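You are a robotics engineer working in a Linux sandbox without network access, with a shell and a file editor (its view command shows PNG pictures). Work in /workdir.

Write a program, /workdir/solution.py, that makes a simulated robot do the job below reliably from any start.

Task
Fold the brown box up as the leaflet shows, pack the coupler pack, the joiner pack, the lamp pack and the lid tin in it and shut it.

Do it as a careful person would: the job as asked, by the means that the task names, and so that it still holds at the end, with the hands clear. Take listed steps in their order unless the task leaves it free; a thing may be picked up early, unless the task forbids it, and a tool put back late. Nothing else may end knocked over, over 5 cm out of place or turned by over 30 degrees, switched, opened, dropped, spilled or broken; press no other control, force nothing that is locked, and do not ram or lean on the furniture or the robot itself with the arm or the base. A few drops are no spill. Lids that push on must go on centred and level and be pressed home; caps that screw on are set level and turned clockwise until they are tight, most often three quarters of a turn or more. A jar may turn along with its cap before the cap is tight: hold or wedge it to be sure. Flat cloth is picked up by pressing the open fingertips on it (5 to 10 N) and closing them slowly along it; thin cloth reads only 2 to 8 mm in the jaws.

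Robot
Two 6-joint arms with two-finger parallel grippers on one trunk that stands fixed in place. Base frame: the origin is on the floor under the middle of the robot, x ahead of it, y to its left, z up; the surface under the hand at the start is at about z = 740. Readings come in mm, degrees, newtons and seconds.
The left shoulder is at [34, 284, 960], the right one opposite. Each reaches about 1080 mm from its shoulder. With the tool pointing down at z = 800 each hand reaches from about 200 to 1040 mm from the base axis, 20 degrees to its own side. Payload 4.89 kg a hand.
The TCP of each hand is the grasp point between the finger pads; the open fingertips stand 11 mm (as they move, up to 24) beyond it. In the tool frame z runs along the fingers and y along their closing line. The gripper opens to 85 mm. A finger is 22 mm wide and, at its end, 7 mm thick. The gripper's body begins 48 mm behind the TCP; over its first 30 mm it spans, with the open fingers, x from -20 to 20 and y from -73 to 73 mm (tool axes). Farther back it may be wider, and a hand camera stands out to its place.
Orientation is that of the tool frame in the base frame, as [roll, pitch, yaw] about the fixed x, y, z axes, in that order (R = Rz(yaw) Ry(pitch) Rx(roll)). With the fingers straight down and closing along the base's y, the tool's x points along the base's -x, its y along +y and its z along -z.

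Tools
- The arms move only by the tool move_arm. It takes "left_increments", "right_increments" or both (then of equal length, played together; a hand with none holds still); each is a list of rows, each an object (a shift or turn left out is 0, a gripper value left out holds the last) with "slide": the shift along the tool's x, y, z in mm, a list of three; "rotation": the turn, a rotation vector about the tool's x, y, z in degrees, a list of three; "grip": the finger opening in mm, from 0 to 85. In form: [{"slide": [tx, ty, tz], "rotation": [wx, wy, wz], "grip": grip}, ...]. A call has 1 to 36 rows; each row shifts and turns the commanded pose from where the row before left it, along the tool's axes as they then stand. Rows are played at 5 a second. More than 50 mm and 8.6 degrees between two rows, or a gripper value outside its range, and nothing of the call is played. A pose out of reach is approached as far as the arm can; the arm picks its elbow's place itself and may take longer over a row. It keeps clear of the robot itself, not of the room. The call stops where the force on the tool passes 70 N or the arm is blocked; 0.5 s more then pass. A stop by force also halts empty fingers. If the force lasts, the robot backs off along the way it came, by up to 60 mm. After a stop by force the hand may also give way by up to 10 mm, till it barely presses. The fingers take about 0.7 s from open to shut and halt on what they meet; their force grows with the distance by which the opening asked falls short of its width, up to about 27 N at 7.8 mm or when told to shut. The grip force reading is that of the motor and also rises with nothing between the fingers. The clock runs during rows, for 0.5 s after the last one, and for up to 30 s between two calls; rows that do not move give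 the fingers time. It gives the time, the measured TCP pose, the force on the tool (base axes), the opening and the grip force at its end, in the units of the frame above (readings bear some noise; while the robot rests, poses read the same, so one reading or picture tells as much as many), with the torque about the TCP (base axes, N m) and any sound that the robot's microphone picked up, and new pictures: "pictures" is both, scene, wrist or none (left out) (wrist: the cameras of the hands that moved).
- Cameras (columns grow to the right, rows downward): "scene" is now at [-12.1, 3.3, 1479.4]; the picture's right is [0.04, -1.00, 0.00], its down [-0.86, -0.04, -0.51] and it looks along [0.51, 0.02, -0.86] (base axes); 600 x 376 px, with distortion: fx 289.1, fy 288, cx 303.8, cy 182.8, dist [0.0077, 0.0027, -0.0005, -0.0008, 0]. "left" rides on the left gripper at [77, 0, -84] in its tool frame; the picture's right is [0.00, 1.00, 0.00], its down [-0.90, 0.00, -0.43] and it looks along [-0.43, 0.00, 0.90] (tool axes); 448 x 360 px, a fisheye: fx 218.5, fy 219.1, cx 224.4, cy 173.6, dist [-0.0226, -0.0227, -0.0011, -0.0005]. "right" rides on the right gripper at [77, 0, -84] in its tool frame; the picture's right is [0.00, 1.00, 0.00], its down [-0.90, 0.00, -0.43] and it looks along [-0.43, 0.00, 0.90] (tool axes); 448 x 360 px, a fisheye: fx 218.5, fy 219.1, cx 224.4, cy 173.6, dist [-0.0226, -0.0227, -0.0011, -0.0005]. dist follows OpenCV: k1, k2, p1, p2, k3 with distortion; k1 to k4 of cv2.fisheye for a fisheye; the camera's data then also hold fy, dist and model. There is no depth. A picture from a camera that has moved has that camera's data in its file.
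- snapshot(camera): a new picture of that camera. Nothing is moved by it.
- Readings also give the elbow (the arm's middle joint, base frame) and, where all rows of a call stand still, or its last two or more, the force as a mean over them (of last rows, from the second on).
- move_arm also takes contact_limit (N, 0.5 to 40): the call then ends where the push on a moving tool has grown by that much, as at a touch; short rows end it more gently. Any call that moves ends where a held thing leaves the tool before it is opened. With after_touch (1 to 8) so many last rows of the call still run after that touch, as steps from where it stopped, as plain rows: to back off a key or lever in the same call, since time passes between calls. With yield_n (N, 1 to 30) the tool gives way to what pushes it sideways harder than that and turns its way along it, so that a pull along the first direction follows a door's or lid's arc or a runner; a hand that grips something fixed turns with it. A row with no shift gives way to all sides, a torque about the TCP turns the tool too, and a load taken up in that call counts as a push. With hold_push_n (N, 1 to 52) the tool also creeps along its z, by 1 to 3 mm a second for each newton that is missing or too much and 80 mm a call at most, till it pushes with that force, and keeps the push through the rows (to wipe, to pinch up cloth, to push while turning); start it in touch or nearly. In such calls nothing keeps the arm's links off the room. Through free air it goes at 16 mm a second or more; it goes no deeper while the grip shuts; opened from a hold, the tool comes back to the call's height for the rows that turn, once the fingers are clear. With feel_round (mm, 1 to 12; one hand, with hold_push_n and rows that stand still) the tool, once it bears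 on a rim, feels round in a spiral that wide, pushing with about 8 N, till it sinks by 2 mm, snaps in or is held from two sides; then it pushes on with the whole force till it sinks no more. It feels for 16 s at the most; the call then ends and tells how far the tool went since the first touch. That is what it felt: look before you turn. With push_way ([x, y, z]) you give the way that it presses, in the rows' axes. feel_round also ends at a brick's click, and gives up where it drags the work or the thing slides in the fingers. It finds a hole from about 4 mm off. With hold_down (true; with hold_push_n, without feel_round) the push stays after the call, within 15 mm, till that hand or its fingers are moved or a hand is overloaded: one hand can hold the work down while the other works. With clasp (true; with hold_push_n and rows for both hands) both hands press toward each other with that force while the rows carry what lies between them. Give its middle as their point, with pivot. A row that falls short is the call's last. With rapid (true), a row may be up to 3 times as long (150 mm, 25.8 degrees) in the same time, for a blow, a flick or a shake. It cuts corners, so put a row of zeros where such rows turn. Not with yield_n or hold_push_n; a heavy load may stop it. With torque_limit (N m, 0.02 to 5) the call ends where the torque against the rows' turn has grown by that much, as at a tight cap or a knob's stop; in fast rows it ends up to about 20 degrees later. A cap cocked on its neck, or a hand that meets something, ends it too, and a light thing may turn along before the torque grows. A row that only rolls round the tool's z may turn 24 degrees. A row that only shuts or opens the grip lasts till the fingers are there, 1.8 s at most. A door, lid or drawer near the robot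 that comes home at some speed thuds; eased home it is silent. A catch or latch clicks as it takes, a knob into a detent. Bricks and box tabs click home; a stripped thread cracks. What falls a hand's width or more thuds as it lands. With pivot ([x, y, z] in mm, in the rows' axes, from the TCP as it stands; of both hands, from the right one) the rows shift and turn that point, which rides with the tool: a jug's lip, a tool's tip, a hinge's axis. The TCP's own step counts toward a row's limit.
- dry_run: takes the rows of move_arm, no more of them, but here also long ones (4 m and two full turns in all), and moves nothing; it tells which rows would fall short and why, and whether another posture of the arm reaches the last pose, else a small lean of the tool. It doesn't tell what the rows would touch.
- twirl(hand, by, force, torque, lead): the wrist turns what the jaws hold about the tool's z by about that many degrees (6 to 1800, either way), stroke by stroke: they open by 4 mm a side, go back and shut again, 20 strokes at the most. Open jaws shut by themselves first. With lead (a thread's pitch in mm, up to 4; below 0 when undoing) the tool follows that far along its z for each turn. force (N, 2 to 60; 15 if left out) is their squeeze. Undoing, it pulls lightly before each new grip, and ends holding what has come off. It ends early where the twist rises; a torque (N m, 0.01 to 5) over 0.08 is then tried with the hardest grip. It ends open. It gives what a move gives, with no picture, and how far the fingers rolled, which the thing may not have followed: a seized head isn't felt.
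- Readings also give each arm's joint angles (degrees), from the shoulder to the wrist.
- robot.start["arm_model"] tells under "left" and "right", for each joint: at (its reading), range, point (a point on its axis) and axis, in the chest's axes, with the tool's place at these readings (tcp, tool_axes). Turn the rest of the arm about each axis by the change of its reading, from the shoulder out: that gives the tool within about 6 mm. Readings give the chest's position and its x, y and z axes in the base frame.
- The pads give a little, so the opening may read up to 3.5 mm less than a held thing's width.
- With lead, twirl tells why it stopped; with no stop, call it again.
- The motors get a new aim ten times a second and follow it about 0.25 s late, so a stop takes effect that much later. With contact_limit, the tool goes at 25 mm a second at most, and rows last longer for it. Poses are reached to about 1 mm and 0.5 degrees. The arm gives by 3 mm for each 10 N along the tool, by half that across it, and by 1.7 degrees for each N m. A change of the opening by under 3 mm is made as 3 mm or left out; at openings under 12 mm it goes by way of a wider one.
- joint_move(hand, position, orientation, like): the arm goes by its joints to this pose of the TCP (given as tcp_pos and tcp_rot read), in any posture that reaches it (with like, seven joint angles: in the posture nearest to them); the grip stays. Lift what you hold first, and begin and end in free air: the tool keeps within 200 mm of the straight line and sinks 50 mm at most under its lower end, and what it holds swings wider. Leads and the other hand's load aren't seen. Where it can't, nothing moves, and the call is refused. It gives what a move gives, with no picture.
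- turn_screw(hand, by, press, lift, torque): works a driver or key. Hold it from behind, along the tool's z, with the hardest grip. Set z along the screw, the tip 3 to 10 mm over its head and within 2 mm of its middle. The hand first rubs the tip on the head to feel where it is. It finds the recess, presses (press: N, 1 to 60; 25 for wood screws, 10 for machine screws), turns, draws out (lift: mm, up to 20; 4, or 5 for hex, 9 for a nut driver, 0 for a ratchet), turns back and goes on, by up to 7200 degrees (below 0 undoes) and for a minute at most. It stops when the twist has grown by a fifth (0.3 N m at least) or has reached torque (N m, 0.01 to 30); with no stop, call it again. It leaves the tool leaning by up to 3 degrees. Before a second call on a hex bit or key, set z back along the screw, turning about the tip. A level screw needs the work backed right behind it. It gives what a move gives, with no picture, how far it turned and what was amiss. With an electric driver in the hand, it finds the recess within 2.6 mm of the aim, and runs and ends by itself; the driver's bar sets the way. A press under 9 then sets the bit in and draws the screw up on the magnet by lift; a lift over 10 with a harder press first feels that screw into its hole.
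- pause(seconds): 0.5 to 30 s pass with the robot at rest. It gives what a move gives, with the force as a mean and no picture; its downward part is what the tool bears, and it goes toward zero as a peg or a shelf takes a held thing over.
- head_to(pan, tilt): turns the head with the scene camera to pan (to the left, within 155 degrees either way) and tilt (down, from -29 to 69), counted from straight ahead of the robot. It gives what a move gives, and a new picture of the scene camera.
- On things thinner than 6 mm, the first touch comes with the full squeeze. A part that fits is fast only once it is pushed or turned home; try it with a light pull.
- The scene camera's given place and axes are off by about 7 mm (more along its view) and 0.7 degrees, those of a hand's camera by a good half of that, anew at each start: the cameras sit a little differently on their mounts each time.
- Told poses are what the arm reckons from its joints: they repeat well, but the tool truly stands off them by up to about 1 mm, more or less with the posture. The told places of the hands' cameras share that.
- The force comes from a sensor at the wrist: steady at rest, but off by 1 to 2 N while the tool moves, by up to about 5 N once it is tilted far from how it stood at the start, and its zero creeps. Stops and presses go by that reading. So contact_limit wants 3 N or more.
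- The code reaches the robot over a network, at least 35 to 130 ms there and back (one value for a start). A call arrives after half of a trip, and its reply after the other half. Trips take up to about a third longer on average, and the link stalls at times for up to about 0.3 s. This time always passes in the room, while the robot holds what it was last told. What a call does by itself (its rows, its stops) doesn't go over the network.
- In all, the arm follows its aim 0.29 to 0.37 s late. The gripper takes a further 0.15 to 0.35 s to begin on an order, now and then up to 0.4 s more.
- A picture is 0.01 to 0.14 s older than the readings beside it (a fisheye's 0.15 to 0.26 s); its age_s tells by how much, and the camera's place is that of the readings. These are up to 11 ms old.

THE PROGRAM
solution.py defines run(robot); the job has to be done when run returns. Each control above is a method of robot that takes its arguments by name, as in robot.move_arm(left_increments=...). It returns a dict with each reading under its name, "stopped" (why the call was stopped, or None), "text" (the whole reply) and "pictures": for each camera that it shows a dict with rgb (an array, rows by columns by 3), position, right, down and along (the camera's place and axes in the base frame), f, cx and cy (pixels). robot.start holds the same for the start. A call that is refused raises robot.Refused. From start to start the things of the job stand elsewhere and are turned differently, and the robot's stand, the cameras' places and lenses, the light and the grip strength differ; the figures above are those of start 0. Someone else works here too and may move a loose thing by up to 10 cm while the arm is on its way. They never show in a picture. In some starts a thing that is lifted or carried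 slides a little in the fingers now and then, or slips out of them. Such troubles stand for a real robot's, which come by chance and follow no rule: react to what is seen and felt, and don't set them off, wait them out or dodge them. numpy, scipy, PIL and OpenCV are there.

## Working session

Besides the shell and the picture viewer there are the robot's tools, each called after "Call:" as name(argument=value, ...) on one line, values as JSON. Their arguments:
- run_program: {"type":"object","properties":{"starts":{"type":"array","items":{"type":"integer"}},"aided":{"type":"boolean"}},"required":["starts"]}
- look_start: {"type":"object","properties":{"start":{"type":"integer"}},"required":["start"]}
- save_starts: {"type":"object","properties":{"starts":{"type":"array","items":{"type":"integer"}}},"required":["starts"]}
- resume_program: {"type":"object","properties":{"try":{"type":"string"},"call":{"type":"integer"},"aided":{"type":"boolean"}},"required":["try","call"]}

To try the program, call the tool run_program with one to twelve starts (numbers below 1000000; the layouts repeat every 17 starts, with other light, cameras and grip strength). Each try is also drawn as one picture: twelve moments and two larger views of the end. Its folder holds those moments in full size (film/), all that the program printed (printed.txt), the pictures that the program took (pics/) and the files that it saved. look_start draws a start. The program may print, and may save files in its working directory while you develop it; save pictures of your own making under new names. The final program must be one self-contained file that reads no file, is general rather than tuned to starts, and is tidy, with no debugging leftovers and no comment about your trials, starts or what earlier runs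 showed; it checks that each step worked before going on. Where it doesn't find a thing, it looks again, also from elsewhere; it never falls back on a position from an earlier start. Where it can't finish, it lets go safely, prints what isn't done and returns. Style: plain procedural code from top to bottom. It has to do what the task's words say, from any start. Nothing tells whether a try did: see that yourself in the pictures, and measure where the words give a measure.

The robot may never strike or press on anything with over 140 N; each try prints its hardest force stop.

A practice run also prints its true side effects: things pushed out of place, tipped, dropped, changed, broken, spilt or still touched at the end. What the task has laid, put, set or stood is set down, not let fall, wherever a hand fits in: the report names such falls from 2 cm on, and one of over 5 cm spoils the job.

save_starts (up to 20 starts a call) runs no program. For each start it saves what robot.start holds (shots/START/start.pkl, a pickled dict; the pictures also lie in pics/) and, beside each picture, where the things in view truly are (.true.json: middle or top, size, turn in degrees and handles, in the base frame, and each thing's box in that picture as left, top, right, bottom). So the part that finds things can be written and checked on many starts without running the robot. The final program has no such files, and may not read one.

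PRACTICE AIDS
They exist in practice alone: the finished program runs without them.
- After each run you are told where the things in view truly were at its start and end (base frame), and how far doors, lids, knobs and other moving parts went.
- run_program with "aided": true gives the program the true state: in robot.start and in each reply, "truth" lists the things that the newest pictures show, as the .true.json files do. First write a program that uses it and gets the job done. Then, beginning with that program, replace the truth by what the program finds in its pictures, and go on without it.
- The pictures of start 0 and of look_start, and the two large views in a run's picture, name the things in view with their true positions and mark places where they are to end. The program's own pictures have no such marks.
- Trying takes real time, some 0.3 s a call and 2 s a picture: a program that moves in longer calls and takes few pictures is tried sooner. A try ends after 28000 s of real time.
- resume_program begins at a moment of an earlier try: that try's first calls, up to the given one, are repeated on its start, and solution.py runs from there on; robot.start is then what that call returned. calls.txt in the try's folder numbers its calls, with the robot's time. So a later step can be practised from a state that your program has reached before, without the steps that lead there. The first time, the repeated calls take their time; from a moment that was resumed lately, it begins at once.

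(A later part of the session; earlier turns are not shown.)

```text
truly, at the start (base frame, mm): brown box middle [464.0, -110.0, 741.0], turned -92.0 degrees; coupler pack middle [397.0, 133.0, 749.0], turned 31.0 degrees; brown box inside top [465.0, -110.0, 743.0], turned -92.0 degrees; joiner pack middle [591.0, 88.0, 749.0], turned -120.0 degrees; lamp pack middle [437.0, -316.0, 749.0], turned 30.0 degrees; lid tin middle [353.0, -331.0, 749.0], turned -14.0 degrees; folded red t-shirt middle [440.0, -537.0, 771.0], turned 1.0 degrees; folded red t-shirt middle [447.0, -527.0, 750.0], turned -1.0 degrees; brown box left lid wing middle [627.0, -11.0, 741.0], turned to 0.0 degrees (shut 90.0, open 0.0); brown box right back ear middle [542.0, -226.0, 741.0], turned to 0.0 degrees (shut 90.0, open 0.0); brown box right side middle [461.0, -224.0, 741.0], turned to 0.0 degrees (shut 90.0, open 0.0); brown box left back ear middle [548.0, 1.0, 741.0], turned to 0.0 degrees (shut 90.0, open 0.0); brown box right lid wing middle [622.0, -218.0, 741.0], turned to 0.0 degrees (shut 90.0, open 0.0); brown box right front ear middle [376.0, -222.0, 741.0], turned to -0.0 degrees (shut 90.0, open 0.0); brown box left side middle [467.0, 4.0, 741.0], turned to 0.0 degrees (shut 90.0, open 0.0); brown box lid middle [622.0, -115.0, 741.0], turned to -0.0 degrees (shut 90.0, open 0.0)
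truly, at the end (base frame, mm): folded red t-shirt middle [440.0, -537.0, 771.0], turned 1.0 degrees; folded red t-shirt middle [447.0, -527.0, 750.0], turned -1.0 degrees; brown box right side middle [467.0, -205.0, 764.0], turned to 89.7 degrees (shut 90.0, open 0.0); brown box right lid wing middle [472.0, -199.0, 770.0], turned to 95.1 degrees (shut 90.0, open 0.0); brown box left side middle [476.0, -22.0, 764.0], turned to 89.7 degrees (shut 90.0, open 0.0); brown box left lid wing middle [480.0, -28.0, 770.0], turned to 93.4 degrees (shut 90.0, open 0.0); brown box lid middle [479.0, -114.0, 786.0], turned to 93.1 degrees (shut 90.0, open 0.0); brown box wall top middle [416.0, -111.0, 787.0], turned to 77.3 degrees (shut 90.0, open 0.0); brown box lid flap middle [424.0, -111.0, 768.0], turned to 86.4 degrees (shut 90.0, open 0.0); brown box inner wall middle [419.0, -111.0, 766.0], turned to 101.6 degrees (shut 90.0, open 0.0); brown box front wall middle [412.0, -111.0, 764.0], turned to 89.5 degrees (shut 90.0, open 0.0); brown box back wall middle [532.0, -116.0, 764.0], turned to 87.2 degrees (shut 90.0, open 0.0)
truly, parts that move: brown box left lid wing turns from 90 (shut) to 0 (open) degrees: 0 at the start, 0 to 163.2 on the way, 93.4 at the end; brown box right back ear turns from 90 (shut) to 0 (open) degrees: 0 at the start, -2.2 to 153.4 on the way, 89.4 at the end; brown box right side turns from 90 (shut) to 0 (open) degrees: 0 at the start, 0 to 135.5 on the way, 89.7 at the end; brown box left back ear turns from 90 (shut) to 0 (open) degrees: 0 at the start, -3.4 to 156.5 on the way, 89.4 at the end; brown box right lid wing turns from 90 (shut) to 0 (open) degrees: 0 at the start, 0 to 166.2 on the way, 95.1 at the end; brown box right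 front ear turns from 90 (shut) to 0 (open) degrees: -0 at the start, -2.2 to 151.5 on the way, 89.6 at the end; brown box left side turns from 90 (shut) to 0 (open) degrees: 0 at the start, 0 to 136.1 on the way, 89.7 at the end; brown box lid turns from 90 (shut) to 0 (open) degrees: -0 at the start, -0.1 to 94.9 on the way, 93.1 at the end
The box is folded, packed and shut.

start 310: the program ran to its end; ended at 883 s after 516 calls; force stops 0; side effects: none; picture: runs/074_start310/film.png
truly, at the start (base frame, mm): brown box middle [634.0, -9.0, 741.0], turned -41.0 degrees; coupler pack middle [361.0, 76.0, 749.0], turned 122.0 degrees; brown box inside top [635.0, -8.0, 743.0], turned -41.0 degrees; joiner pack middle [458.0, 99.0, 749.0], turned -108.0 degrees; lamp pack middle [857.0, -75.0, 749.0], turned -135.0 degrees; lid tin middle [729.0, -230.0, 749.0], turned -30.0 degrees; brown box left lid wing middle [660.0, 181.0, 741.0], turned to 0.0 degrees (shut 90.0, open 0.0); brown box right front ear middle [666.0, -147.0, 741.0], turned to -0.0 degrees (shut 90.0, open 0.0); brown box left back ear middle [600.0, 127.0, 741.0], turned to 0.0 degrees (shut 90.0, open 0.0); brown box lid flap middle [784.0, 166.0, 741.0], turned to 0.0 degrees (shut 90.0, open 0.0); box leaflet middle [904.0, 309.0, 873.0], turned -61.0 degrees; brown box lid middle [737.0, 111.0, 741.0], turned to -0.0 degrees (shut 90.0, open 0.0); brown box inner wall middle [548.0, -110.0, 741.0], turned to -0.0 degrees (shut 90.0, open 0.0); brown box wall top middle [564.0, -91.0, 741.0], turned to -0.0 degrees (shut 90.0, open 0.0); brown box back wall middle [687.0, 53.0, 741.0], turned to -0.0 degrees (shut 90.0, open 0.0); brown box front wall middle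 [581.0, -71.0, 741.0], turned to -0.0 degrees (shut 90.0, open 0.0)
truly, at the end (base frame, mm): brown box wall top middle [610.0, -56.0, 787.0], turned to 75.4 degrees (shut 90.0, open 0.0); brown box left side middle [575.0, 45.0, 764.0], turned to 89.6 degrees (shut 90.0, open 0.0); brown box front wall middle [608.0, -59.0, 764.0], turned to 89.6 degrees (shut 90.0, open 0.0); brown box inner wall middle [613.0, -53.0, 766.0], turned to 103.4 degrees (shut 90.0, open 0.0); brown box lid flap middle [615.0, -50.0, 766.0], turned to 85.9 degrees (shut 90.0, open 0.0); brown box back wall middle [684.0, 34.0, 764.0], turned to 87.3 degrees (shut 90.0, open 0.0); brown box right side middle [717.0, -71.0, 764.0], turned to 89.6 degrees (shut 90.0, open 0.0); brown box lid middle [650.0, -7.0, 786.0], turned to 93.7 degrees (shut 90.0, open 0.0); box leaflet middle [904.0, 309.0, 873.0], turned -61.0 degrees; folded red t-shirt middle [903.0, -352.0, 771.0], turned 46.0 degrees; folded red t-shirt middle [901.0, -340.0, 750.0], turned 44.0 degrees
truly, parts that move: brown box left lid wing turns from 90 (shut) to 0 (open) degrees: 0 at the start, 0 to 164.9 on the way, 94.1 at the end; brown box right front ear turns from 90 (shut) to 0 (open) degrees: -0 at the start, -2.1 to 152.5 on the way, 89.6 at the end; brown box left back ear turns from 90 (shut) to 0 (open) degrees: 0 at the start, -0.7 to 155.4 on the way, 89.4 at the end; brown box lid flap turns from 90 (shut) to 0 (open) degrees: 0 at the start, 0 to 133.8 on the way, 85.9 at the end; brown box lid turns from 90 (shut) to 0 (open) degrees: -0 at the start, -0.2 to 93.9 on the way, 93.7 at the end; brown box inner wall turns from 90 (shut) to 0 (open) degrees: -0 at the start, -0 to 145.7 on the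 way, 103.4 at the end; brown box wall top turns from 90 (shut) to 0 (open) degrees: -0 at the start, -0 to 81.7 on the way, 75.4 at the end; brown box back wall turns from 90 (shut) to 0 (open) degrees: -0 at the start, -0.2 to 90.6 on the way, 87.3 at the end
The box is folded, packed and shut.

start 311: the program ran to its end; ended at 930 s after 540 calls; force stops 0; side effects: none; picture: runs/074_start311/film.png
truly, at the start (base frame, mm): brown box middle [393.0, -2.0, 741.0], turned -85.0 degrees; coupler pack middle [357.0, 201.0, 749.0], turned 136.0 degrees; brown box inside top [395.0, -2.0, 743.0], turned -85.0 degrees; joiner pack middle [483.0, 210.0, 749.0], turned 92.0 degrees; lamp pack middle [462.0, -188.0, 749.0], turned 21.0 degrees; lid tin middle [265.0, -228.0, 749.0], turned -75.0 degrees; box leaflet middle [771.0, 74.0, 873.0], turned -87.0 degrees; brown box left lid wing middle [546.0, 113.0, 741.0], turned to 0.0 degrees (shut 90.0, open 0.0); brown box left back ear middle [465.0, 118.0, 741.0], turned to 0.0 degrees (shut 90.0, open 0.0); brown box lid flap middle [623.0, 16.0, 741.0], turned to 0.0 degrees (shut 90.0, open 0.0); brown box right lid wing middle [562.0, -93.0, 741.0], turned to 0.0 degrees (shut 90.0, open 0.0); brown box right back ear middle [483.0, -110.0, 741.0], turned to 0.0 degrees (shut 90.0, open 0.0); brown box lid middle [551.0, 10.0, 741.0], turned to -0.0 degrees (shut 90.0, open 0.0); red t-shirt middle [734.0, -550.0, 743.0], its own corners (two of the hem, then the upper outer ends) [[474.0, -368.0, 742.0], [474.0, -732.0, 745.0], [861.0, -824.0, 745.0], [861.0, -276.0, 743.0]], the middle of its top edge [958.0, -550.0, 742.0], 100% lying open; brown box left side middle [384.0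, 111.0, 741.0], turned to 0.0 degrees (shut 90.0, open 0.0); brown box right side middle [403.0, -116.0, 741.0], turned to 0.0 degrees (shut 90.0, open 0.0)
truly, at the end (base frame, mm): brown box inside top [399.0, -3.0, 743.0], turned -87.0 degrees; folded red t-shirt middle [340.0, -437.0, 771.0], turned 1.0 degrees; folded red t-shirt middle [347.0, -428.0, 750.0], turned -1.0 degrees; brown box left side middle [392.0, 89.0, 764.0], turned to 89.7 degrees (shut 90.0, open 0.0); brown box right side middle [403.0, -94.0, 764.0], turned to 89.7 degrees (shut 90.0, open 0.0); brown box lid middle [404.0, -2.0, 786.0], turned to 93.7 degrees (shut 90.0, open 0.0); brown box wall top middle [341.0, -6.0, 787.0], turned to 77.2 degrees (shut 90.0, open 0.0); brown box lid flap middle [350.0, -6.0, 766.0], turned to 85.9 degrees (shut 90.0, open 0.0); brown box inner wall middle [345.0, -6.0, 766.0], turned to 101.7 degrees (shut 90.0, open 0.0); brown box back wall middle [457.0, 1.0, 764.0], turned to 87.3 degrees (shut 90.0, open 0.0); brown box front wall middle [338.0, -6.0, 764.0], turned to 89.5 degrees (shut 90.0, open 0.0); box leaflet middle [771.0, 74.0, 873.0], turned -87.0 degrees
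truly, parts that move: brown box left lid wing turns from 90 (shut) to 0 (open) degrees: 0 at the start, 0 to 166.4 on the way, 95.1 at the end; brown box left back ear turns from 90 (shut) to 0 (open) degrees: 0 at the start, -3.4 to 154.8 on the way, 89.4 at the end; brown box lid flap turns from 90 (shut) to 0 (open) degrees: 0 at the start, -0.1 to 134.9 on the way, 85.9 at the end; brown box right lid wing turns from 90 (shut) to 0 (open) degrees: 0 at the start, 0 to 165.8 on the way, 94.9 at the end; brown box right back ear turns from 90 (shut) to 0 (open) degrees: 0 at the start, -2.1 to 154.8 on the way, 89.4 at the end; brown box lid turns from 90 (shut) to 0 (open) degrees: -0 at the start, -0.1 to 95.4 on the way, 93.7 at the end; brown box left side turns from 90 (shut) to 0 (open) degrees: 0 at the start, 0 to 136.1 on the way, 89.7 at the end; brown box right side turns from 90 (shut) to 0 (open) degrees: 0 at the start, 0 to 135.4 on the way, 89.7 at the end
The box is folded, packed and shut.

start 312: the program ran to its end; ended at 919 s after 543 calls; force stops 0; side effects: none; picture: runs/074_start312/film.png
truly, at the start (base frame, mm): brown box middle [373.0, 15.0, 741.0], turned -82.0 degrees; coupler pack middle [275.0, 220.0, 749.0], turned 107.0 degrees; brown box inside top [374.0, 15.0, 743.0], turned -82.0 degrees; joiner pack middle [404.0, 230.0, 749.0], turned -24.0 degrees; lamp pack middle [445.0, -226.0, 749.0], turned 45.0 degrees; lid tin middle [339.0, -219.0, 749.0], turned 46.0 degrees; brown box right lid wing middle [546.0, -66.0, 741.0], turned to 0.0 degrees (shut 90.0, open 0.0); brown box right back ear middle [468.0, -87.0, 741.0], turned to 0.0 degrees (shut 90.0, open 0.0); brown box left lid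 wing middle [518.0, 139.0, 741.0], turned to 0.0 degrees (shut 90.0, open 0.0); box leaflet middle [781.0, 36.0, 873.0], turned -100.0 degrees; brown box left back ear middle [438.0, 138.0, 741.0], turned to 0.0 degrees (shut 90.0, open 0.0); brown box right side middle [388.0, -98.0, 741.0], turned to 0.0 degrees (shut 90.0, open 0.0); brown box lid flap middle [601.0, 46.0, 741.0], turned to 0.0 degrees (shut 90.0, open 0.0); brown box lid middle [529.0, 36.0, 741.0], turned to -0.0 degrees (shut 90.0, open 0.0); brown box back wall middle [454.0, 26.0, 741.0], turned to -0.0 degrees (shut 90.0, open 0.0); brown box left side middle [357.0, 128.0, 741.0], turned to 0.0 degrees (shut 90.0, open 0.0)
truly, at the end (base frame, mm): folded red t-shirt middle [340.0, -437.0, 771.0], turned 1.0 degrees; folded red t-shirt middle [347.0, -428.0, 750.0], turned -1.0 degrees; brown box right side middle [422.0, -102.0, 764.0], turned to 89.6 degrees (shut 90.0, open 0.0); brown box left side middle [386.0, 77.0, 764.0], turned to 89.6 degrees (shut 90.0, open 0.0); brown box wall top middle [349.0, -23.0, 787.0], turned to 77.3 degrees (shut 90.0, open 0.0); brown box lid middle [411.0, -11.0, 786.0], turned to 93.5 degrees (shut 90.0, open 0.0); brown box lid flap middle [357.0, -22.0, 767.0], turned to 86.1 degrees (shut 90.0, open 0.0); brown box inner wall middle [353.0, -23.0, 766.0], turned to 101.6 degrees (shut 90.0, open 0.0); brown box front wall middle [346.0, -24.0, 764.0], turned to 89.5 degrees (shut 90.0, open 0.0); brown box back wall middle [463.0, -1.0, 764.0], turned to 87.3 degrees (shut 90.0, open 0.0)
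truly, parts that move: brown box right lid wing turns from 90 (shut) to 0 (open) degrees: 0 at the start, 0 to 166.4 on the way, 95.3 at the end; brown box right back ear turns from 90 (shut) to 0 (open) degrees: 0 at the start, -3.4 to 154.5 on the way, 89.4 at the end; brown box left lid wing turns from 90 (shut) to 0 (open) degrees: 0 at the start, 0 to 166.2 on the way, 94.9 at the end; brown box left back ear turns from 90 (shut) to 0 (open) degrees: 0 at the start, -5.8 to 155.2 on the way, 89.4 at the end; brown box right side turns from 90 (shut) to 0 (open) degrees: 0 at the start, 0 to 136.1 on the way, 89.6 at the end; brown box lid flap turns from 90 (shut) to 0 (open) degrees: 0 at the start, 0 to 134.2 on the way, 86.1 at the end; brown box lid turns from 90 (shut) to 0 (open) degrees: -0 at the start, -0.8 to 94.4 on the way, 93.5 at the end; brown box back wall turns from 90 (shut) to 0 (open) degrees: -0 at the start, -0 to 90.6 on the way, 87.3 at the end
The box is folded, packed and shut.

start 313: the program ran to its end; ended at 976 s after 565 calls; force stops 0; side effects: none; picture: runs/074_start313/film.png
truly, at the start (base frame, mm): brown box middle [412.0, -111.0, 741.0], turned -88.0 degrees; coupler pack middle [412.0, 126.0, 749.0], turned -45.0 degrees; brown box inside top [414.0, -111.0, 743.0], turned -88.0 degrees; joiner pack middle [583.0, 65.0, 749.0], turned 168.0 degrees; lamp pack middle [507.0, -332.0, 749.0], turned 45.0 degrees; lid tin middle [381.0, -322.0, 749.0], turned 150.0 degrees; box leaflet middle [802.0, -27.0, 873.0], turned -85.0 degrees; brown box left lid wing middle [569.0, -1.0, 741.0], turned to 0.0 degrees (shut 90.0, open 0.0); brown box left back ear middle [489.0, 6.0, 741.0],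 turned to 0.0 degrees (shut 90.0, open 0.0); folded red t-shirt middle [390.0, -537.0, 771.0], turned 1.0 degrees; brown box lid flap middle [642.0, -102.0, 741.0], turned to 0.0 degrees (shut 90.0, open 0.0); red t-shirt middle [784.0, -650.0, 743.0], its own corners (two of the hem, then the upper outer ends) [[525.0, -467.0, 742.0], [525.0, -832.0, 745.0], [911.0, -924.0, 745.0], [911.0, -375.0, 743.0]], the middle of its top edge [1008.0, -650.0, 742.0], 100% lying open; folded red t-shirt middle [397.0, -527.0, 750.0], turned -1.0 degrees; brown box lid middle [570.0, -105.0, 741.0], turned to -0.0 degrees (shut 90.0, open 0.0); brown box left side middle [408.0, 3.0, 741.0], turned to 0.0 degrees (shut 90.0, open 0.0); brown box back wall middle [494.0, -108.0, 741.0], turned to -0.0 degrees (shut 90.0, open 0.0)
truly, at the end (base frame, mm): brown box middle [420.0, -115.0, 741.0], turned -89.0 degrees; folded red t-shirt middle [390.0, -537.0, 771.0], turned 1.0 degrees; folded red t-shirt middle [397.0, -527.0, 750.0], turned -1.0 degrees; brown box left side middle [418.0, -23.0, 764.0], turned to 89.7 degrees (shut 90.0, open 0.0); brown box right side middle [423.0, -206.0, 764.0], turned to 89.7 degrees (shut 90.0, open 0.0); brown box lid middle [427.0, -115.0, 785.0], turned to 93.8 degrees (shut 90.0, open 0.0); brown box wall top middle [364.0, -116.0, 787.0], turned to 78.2 degrees (shut 90.0, open 0.0); brown box lid flap middle [373.0, -116.0, 766.0], turned to 85.9 degrees (shut 90.0, open 0.0); brown box inner wall middle [368.0, -116.0, 766.0], turned to 100.7 degrees (shut 90.0, open 0.0); brown box front wall middle [361.0, -116.0, 764.0], turned to 89.5 degrees (shut 90.0, open 0.0); brown box back wall middle [480.0, -113.0, 764.0], turned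 to 87.3 degrees (shut 90.0, open 0.0)
truly, parts that move: brown box left lid wing turns from 90 (shut) to 0 (open) degrees: 0 at the start, 0 to 165.1 on the way, 94.5 at the end; brown box left back ear turns from 90 (shut) to 0 (open) degrees: 0 at the start, -3.6 to 154.8 on the way, 89.4 at the end; brown box lid flap turns from 90 (shut) to 0 (open) degrees: 0 at the start, -0.1 to 135.6 on the way, 85.9 at the end; brown box lid turns from 90 (shut) to 0 (open) degrees: -0 at the start, -0.1 to 95.1 on the way, 93.8 at the end; brown box left side turns from 90 (shut) to 0 (open) degrees: 0 at the start, 0 to 136.2 on the way, 89.7 at the end; brown box back wall turns from 90 (shut) to 0 (open) degrees: -0 at the start, -0.2 to 90.6 on the way, 87.3 at the end; brown box right side turns from 90 (shut) to 0 (open) degrees: 0 at the start, 0 to 136.1 on the way, 89.7 at the end; brown box right front ear turns from 90 (shut) to 0 (open) degrees: -0 at the start, -3.4 to 154.1 on the way, 89.6 at the end
The box is folded, packed and shut.

start 314: the program ran to its end; ended at 929 s after 512 calls; force stops 0; side effects: none; picture: runs/074_start314/film.png
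truly, at the start (base frame, mm): brown box middle [454.0, -80.0, 741.0], turned -103.0 degrees; coupler pack middle [350.0, 120.0, 749.0], turned -113.0 degrees; brown box inside top [455.0, -81.0, 743.0], turned -103.0 degrees; joiner pack middle [466.0, 138.0, 749.0], turned -170.0 degrees; lamp pack middle [443.0, -297.0, 749.0], turned -169.0 degrees; lid tin middle [358.0, -246.0, 749.0], turned 76.0 degrees; brown box left back ear middle [559.0, 12.0, 741.0], turned to 0.0 degrees (shut 90.0, open 0.0); brown box left lid wing middle [634.0, -16.0, 741.0], turned to 0.0 degrees (shut 90.0, open 0.0); brown box left side middle [480.0, 31.0, 741.0], turned to 0.0 degrees (shut 90.0, open 0.0); brown box left front ear middle [397.0, 50.0, 741.0], turned to -0.0 degrees (shut 90.0, open 0.0); brown box back wall middle [533.0, -99.0, 741.0], turned to -0.0 degrees (shut 90.0, open 0.0); brown box lid middle [608.0, -116.0, 741.0], turned to -0.0 degrees (shut 90.0, open 0.0); folded red t-shirt middle [390.0, -537.0, 771.0], turned 1.0 degrees; brown box lid flap middle [678.0, -132.0, 741.0], turned to 0.0 degrees (shut 90.0, open 0.0); folded red t-shirt middle [397.0, -528.0, 750.0], turned -1.0 degrees; box leaflet middle [867.0, -92.0, 873.0], turned -84.0 degrees
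truly, at the end (base frame, mm): folded red t-shirt middle [390.0, -537.0, 771.0], turned 1.0 degrees; brown box right side middle [440.0, -171.0, 764.0], turned to 89.7 degrees (shut 90.0, open 0.0); brown box left side middle [481.0, 8.0, 764.0], turned to 89.7 degrees (shut 90.0, open 0.0); folded red t-shirt middle [397.0, -528.0, 750.0], turned -1.0 degrees; brown box wall top middle [406.0, -69.0, 787.0], turned to 80.2 degrees (shut 90.0, open 0.0); brown box lid middle [467.0, -83.0, 785.0], turned to 93.9 degrees (shut 90.0, open 0.0); brown box inner wall middle [410.0, -70.0, 766.0], turned to 98.8 degrees (shut 90.0, open 0.0); brown box lid flap middle [414.0, -71.0, 766.0], turned to 85.8 degrees (shut 90.0, open 0.0); brown box front wall middle [403.0, -68.0, 764.0], turned to 89.4 degrees (shut 90.0, open 0.0); brown box back wall middle [519.0, -95.0, 764.0], turned to 87.3 degrees (shut 90.0, open 0.0)
truly, parts that move: brown box left back ear turns from 90 (shut) to 0 (open) degrees: 0 at the start, -3 to 153.6 on the way, 89.4 at the end; brown box left lid wing turns from 90 (shut) to 0 (open) degrees: 0 at the start, 0 to 166.7 on the way, 95.6 at the end; brown box left side turns from 90 (shut) to 0 (open) degrees: 0 at the start, 0 to 135.9 on the way, 89.7 at the end; brown box left front ear turns from 90 (shut) to 0 (open) degrees: -0 at the start, -3 to 153.9 on the way, 89.6 at the end; brown box back wall turns from 90 (shut) to 0 (open) degrees: -0 at the start, -0.3 to 90.6 on the way, 87.3 at the end; brown box lid turns from 90 (shut) to 0 (open) degrees: -0 at the start, -0.2 to 94.6 on the way, 93.9 at the end; brown box lid flap turns from 90 (shut) to 0 (open) degrees: 0 at the start, 0 to 135 on the way, 85.8 at the end;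 brown box right side turns from 90 (shut) to 0 (open) degrees: 0 at the start, 0 to 136.8 on the way, 89.7 at the end
The box is folded, packed and shut.

start 315: the program ran to its end; ended at 907 s after 512 calls; force stops 0; side effects: none; picture: runs/074_start315/film.png
truly, at the start (base frame, mm): brown box middle [493.0, 78.0, 741.0], turned -58.0 degrees; coupler pack middle [516.0, 302.0, 749.0], turned 99.0 degrees; brown box inside top [495.0, 79.0, 743.0], turned -58.0 degrees; joiner pack middle [447.0, 384.0, 749.0], turned -31.0 degrees; lamp pack middle [595.0, -121.0, 749.0], turned 53.0 degrees; lid tin middle [376.0, -123.0, 749.0], turned 47.0 degrees; brown box right front ear middle [482.0, -64.0, 741.0], turned to -0.0 degrees (shut 90.0, open 0.0); brown box right side middle [554.0, -19.0, 741.0], turned to 0.0 degrees (shut 90.0, open 0.0); brown box left lid wing middle [575.0, 251.0, 741.0], turned to 0.0 degrees (shut 90.0, open 0.0); brown box right back ear middle [622.0, 24.0, 741.0], turned to 0.0 degrees (shut 90.0, open 0.0); brown box left back ear middle [502.0, 217.0, 741.0], turned to 0.0 degrees (shut 90.0, open 0.0); brown box front wall middle [424.0, 34.0, 741.0], turned to -0.0 degrees (shut 90.0, open 0.0); brown box wall top middle [402.0, 21.0, 741.0], turned to -0.0 degrees (shut 90.0, open 0.0); brown box inner wall middle [380.0, 7.0, 741.0], turned to -0.0 degrees (shut 90.0, open 0.0); brown box left side middle [433.0, 175.0, 741.0], turned to 0.0 degrees (shut 90.0, open 0.0); folded red t-shirt middle [440.0, -337.0, 771.0], turned 1.0 degrees
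truly, at the end (base frame, mm): folded red t-shirt middle [440.0, -337.0, 771.0], turned 1.0 degrees; folded red t-shirt middle [447.0, -327.0, 750.0], turned -1.0 degrees; brown box left lid wing middle [456.0, 151.0, 769.0], turned to 94.6 degrees (shut 90.0, open 0.0); brown box left side middle [449.0, 154.0, 764.0], turned to 89.6 degrees (shut 90.0, open 0.0); brown box right side middle [547.0, -1.0, 764.0], turned to 89.6 degrees (shut 90.0, open 0.0); brown box wall top middle [451.0, 46.0, 787.0], turned to 79.3 degrees (shut 90.0, open 0.0); brown box front wall middle [448.0, 44.0, 764.0], turned to 89.5 degrees (shut 90.0, open 0.0); brown box inner wall middle [454.0, 48.0, 766.0], turned to 99.7 degrees (shut 90.0, open 0.0); brown box lid flap middle [458.0, 51.0, 766.0], turned to 85.9 degrees (shut 90.0, open 0.0); brown box back wall middle [549.0, 109.0, 764.0], turned to 87.3 degrees (shut 90.0, open 0.0); brown box lid middle [504.0, 80.0, 786.0], turned to 93.7 degrees (shut 90.0, open 0.0)
truly, parts that move: brown box right front ear turns from 90 (shut) to 0 (open) degrees: -0 at the start, -2.6 to 153.7 on the way, 89.6 at the end; brown box right side turns from 90 (shut) to 0 (open) degrees: 0 at the start, 0 to 135.7 on the way, 89.6 at the end; brown box left lid wing turns from 90 (shut) to 0 (open) degrees: 0 at the start, 0 to 165.2 on the way, 94.6 at the end; brown box right back ear turns from 90 (shut) to 0 (open) degrees: 0 at the start, -2.6 to 153.9 on the way, 89.4 at the end; brown box left back ear turns from 90 (shut) to 0 (open) degrees: 0 at the start, -2.5 to 154 on the way, 89.4 at the end; brown box front wall turns from 90 (shut) to 0 (open) degrees: -0 at the start, -0.1 to 90.6 on the way, 89.5 at the end; brown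 box wall top turns from 90 (shut) to 0 (open) degrees: -0 at the start, -0 to 81.7 on the way, 79.3 at the end; brown box inner wall turns from 90 (shut) to 0 (open) degrees: -0 at the start, -0 to 146.1 on the way, 99.7 at the end
The box is folded, packed and shut.

start 316: the program ran to its end; ended at 924 s after 531 calls; force stops 0; side effects: none; picture: runs/074_start316/film.png
truly, at the start (base frame, mm): brown box middle [409.0, 80.0, 741.0], turned -76.0 degrees; coupler pack middle [311.0, 306.0, 749.0], turned -118.0 degrees; brown box inside top [411.0, 80.0, 743.0], turned -76.0 degrees; joiner pack middle [524.0, 302.0, 749.0], turned 81.0 degrees; lamp pack middle [505.0, -134.0, 749.0], turned 114.0 degrees; lid tin middle [371.0, -184.0, 749.0], turned 79.0 degrees; brown box right back ear middle [515.0, -12.0, 741.0], turned to 0.0 degrees (shut 90.0, open 0.0); brown box right side middle [436.0, -31.0, 741.0], turned to 0.0 degrees (shut 90.0, open 0.0); brown box right lid wing middle [590.0, 17.0, 741.0], turned to 0.0 degrees (shut 90.0, open 0.0); folded red t-shirt middle [390.0, -387.0, 771.0], turned 1.0 degrees; brown box right front ear middle [354.0, -51.0, 741.0], turned to -0.0 degrees (shut 90.0, open 0.0); folded red t-shirt middle [397.0, -378.0, 750.0], turned -1.0 degrees; brown box left lid wing middle [542.0, 218.0, 741.0], turned to 0.0 degrees (shut 90.0, open 0.0); brown box back wall middle [489.0, 99.0, 741.0], turned to -0.0 degrees (shut 90.0, open 0.0); brown box lid middle [563.0, 117.0, 741.0], turned to -0.0 degrees (shut 90.0, open 0.0); brown box left back ear middle [462.0, 210.0, 741.0], turned to 0.0 degrees (shut 90.0, open 0.0)
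truly, at the end (base frame, mm): folded red t-shirt middle [390.0, -387.0, 771.0], turned 1.0 degrees; brown box left lid wing middle [398.0, 166.0, 770.0], turned to 94.6 degrees (shut 90.0, open 0.0); brown box left side middle [392.0, 171.0, 764.0], turned to 89.7 degrees (shut 90.0, open 0.0); brown box right side middle [434.0, -8.0, 764.0], turned to 89.7 degrees (shut 90.0, open 0.0); folded red t-shirt middle [397.0, -378.0, 750.0], turned -1.0 degrees; brown box wall top middle [358.0, 69.0, 787.0], turned to 81.9 degrees (shut 90.0, open 0.0); brown box lid middle [420.0, 83.0, 786.0], turned to 93.2 degrees (shut 90.0, open 0.0); brown box lid flap middle [366.0, 71.0, 767.0], turned to 86.4 degrees (shut 90.0, open 0.0); brown box inner wall middle [362.0, 70.0, 765.0], turned to 97.1 degrees (shut 90.0, open 0.0); brown box front wall middle [355.0, 68.0, 764.0], turned to 89.4 degrees (shut 90.0, open 0.0); brown box back wall middle [471.0, 95.0, 764.0], turned to 87.2 degrees (shut 90.0, open 0.0)
truly, parts that move: brown box right back ear turns from 90 (shut) to 0 (open) degrees: 0 at the start, -2.6 to 153.9 on the way, 89.4 at the end; brown box right side turns from 90 (shut) to 0 (open) degrees: 0 at the start, 0 to 135.7 on the way, 89.7 at the end; brown box right lid wing turns from 90 (shut) to 0 (open) degrees: 0 at the start, 0 to 167.5 on the way, 95.3 at the end; brown box right front ear turns from 90 (shut) to 0 (open) degrees: -0 at the start, -2.6 to 152.8 on the way, 89.6 at the end; brown box left lid wing turns from 90 (shut) to 0 (open) degrees: 0 at the start, 0 to 165 on the way, 94.6 at the end; brown box back wall turns from 90 (shut) to 0 (open) degrees: -0 at the start, -0.2 to 90.6 on the way, 87.2 at the end; brown box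 lid turns from 90 (shut) to 0 (open) degrees: -0 at the start, -0.1 to 94.6 on the way, 93.2 at the end; brown box left back ear turns from 90 (shut) to 0 (open) degrees: 0 at the start, -4.4 to 155.8 on the way, 89.4 at the end
The box is folded, packed and shut.

start 317: the program ran to its end; ended at 888 s after 516 calls; force stops 0; side effects: none; picture: runs/074_start317/film.png
truly, at the start (base frame, mm): brown box middle [487.0, 105.0, 741.0], turned -85.0 degrees; coupler pack middle [344.0, 282.0, 749.0], turned -179.0 degrees; brown box inside top [489.0, 105.0, 743.0], turned -85.0 degrees; joiner pack middle [515.0, 348.0, 749.0], turned -18.0 degrees; lamp pack middle [560.0, -123.0, 749.0], turned 54.0 degrees; lid tin middle [336.0, -112.0, 749.0], turned -114.0 degrees; brown box left lid wing middle [638.0, 223.0, 741.0], turned to 0.0 degrees (shut 90.0, open 0.0); brown box left back ear middle [557.0, 226.0, 741.0], turned to 0.0 degrees (shut 90.0, open 0.0); brown box right back ear middle [579.0, -1.0, 741.0], turned to 0.0 degrees (shut 90.0, open 0.0); brown box right lid wing middle [657.0, 17.0, 741.0], turned to 0.0 degrees (shut 90.0, open 0.0); brown box right side middle [498.0, -9.0, 741.0], turned to 0.0 degrees (shut 90.0, open 0.0); brown box left side middle [477.0, 219.0, 741.0], turned to 0.0 degrees (shut 90.0, open 0.0); brown box right front ear middle [414.0, -16.0, 741.0], turned to -0.0 degrees (shut 90.0, open 0.0); brown box back wall middle [569.0, 113.0, 741.0], turned to -0.0 degrees (shut 90.0, open 0.0); brown box lid middle [645.0, 120.0, 741.0], turned to -0.0 degrees (shut 90.0, open 0.0); brown box left front ear middle [393.0, 211.0, 741.0], turned to -0.0 degrees (shut 90.0, open 0.0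)
truly, at the end (base frame, mm): folded red t-shirt middle [390.0, -337.0, 771.0], turned 1.0 degrees; brown box left side middle [484.0, 197.0, 764.0], turned to 89.7 degrees (shut 90.0, open 0.0); brown box right side middle [498.0, 15.0, 764.0], turned to 89.7 degrees (shut 90.0, open 0.0); folded red t-shirt middle [397.0, -327.0, 750.0], turned -1.0 degrees; brown box wall top middle [435.0, 101.0, 787.0], turned to 78.7 degrees (shut 90.0, open 0.0); brown box lid middle [498.0, 106.0, 786.0], turned to 93.4 degrees (shut 90.0, open 0.0); brown box lid flap middle [443.0, 102.0, 767.0], turned to 86.2 degrees (shut 90.0, open 0.0); brown box inner wall middle [439.0, 102.0, 766.0], turned to 100.2 degrees (shut 90.0, open 0.0); brown box front wall middle [432.0, 101.0, 764.0], turned to 89.5 degrees (shut 90.0, open 0.0); brown box back wall middle [551.0, 111.0, 764.0], turned to 87.3 degrees (shut 90.0, open 0.0)
truly, parts that move: brown box left lid wing turns from 90 (shut) to 0 (open) degrees: 0 at the start, 0 to 164.3 on the way, 93.9 at the end; brown box left back ear turns from 90 (shut) to 0 (open) degrees: 0 at the start, -3 to 156 on the way, 89.4 at the end; brown box right back ear turns from 90 (shut) to 0 (open) degrees: 0 at the start, -3.9 to 152.7 on the way, 89.4 at the end; brown box right lid wing turns from 90 (shut) to 0 (open) degrees: 0 at the start, 0 to 165.9 on the way, 94.7 at the end; brown box right side turns from 90 (shut) to 0 (open) degrees: 0 at the start, 0 to 136.3 on the way, 89.7 at the end; brown box left side turns from 90 (shut) to 0 (open) degrees: 0 at the start, 0 to 135.9 on the way, 89.7 at the end; brown box right front ear turns from 90 (shut) to 0 (open) degrees: -0 at the start, -4 to 152.1 on the way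, 89.6 at the end; brown box back wall turns from 90 (shut) to 0 (open) degrees: -0 at the start, -0.3 to 90.6 on the way, 87.3 at the end
The box is folded, packed and shut.
```

```bash
cd /workdir && cat dev/check.py | head -40; python3 dev/check.py 074
```

```text
"""check.py RUN: montage of the packed box (last lone hand picture) and the shut box (last picture) of each start."""
import sys, glob, os, re
from PIL import Image, ImageDraw
runs = sorted(glob.glob(f'/workdir/runs/{sys.argv[1]}_*'))
W, H = 260, 210
im = Image.new('RGB', (W * 6, H * ((len(runs) + 2) // 3)))
for i, r in enumerate(runs):
    pics = sorted(glob.glob(r + '/pics/*.png'), key=lambda f: int(os.path.basename(f).split('_')[0]))
    num = [int(os.path.basename(f).split('_')[0]) for f in pics]
    lone = [f for f, n in zip(pics, num) if n - 1 not in num and n + 1 not in num and 'scene' not in f][-1]
    for k, f in enumerate((lone, pics[-1])):
        p = Image.open(f).convert('RGB').crop((94, 10, 354, 220) if k == 0 else (94, 90, 354, 300))
        ImageDraw.Draw(p).text((3, 3), r.split('_')[-1] + (' packed' if k == 0 else ' end'), fill='yellow')
        im.paste(p, ((i % 3 * 2 + k) * W, i // 3 * H))
im.save(f'/workdir/v/check_{sys.argv[1]}.png')
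```

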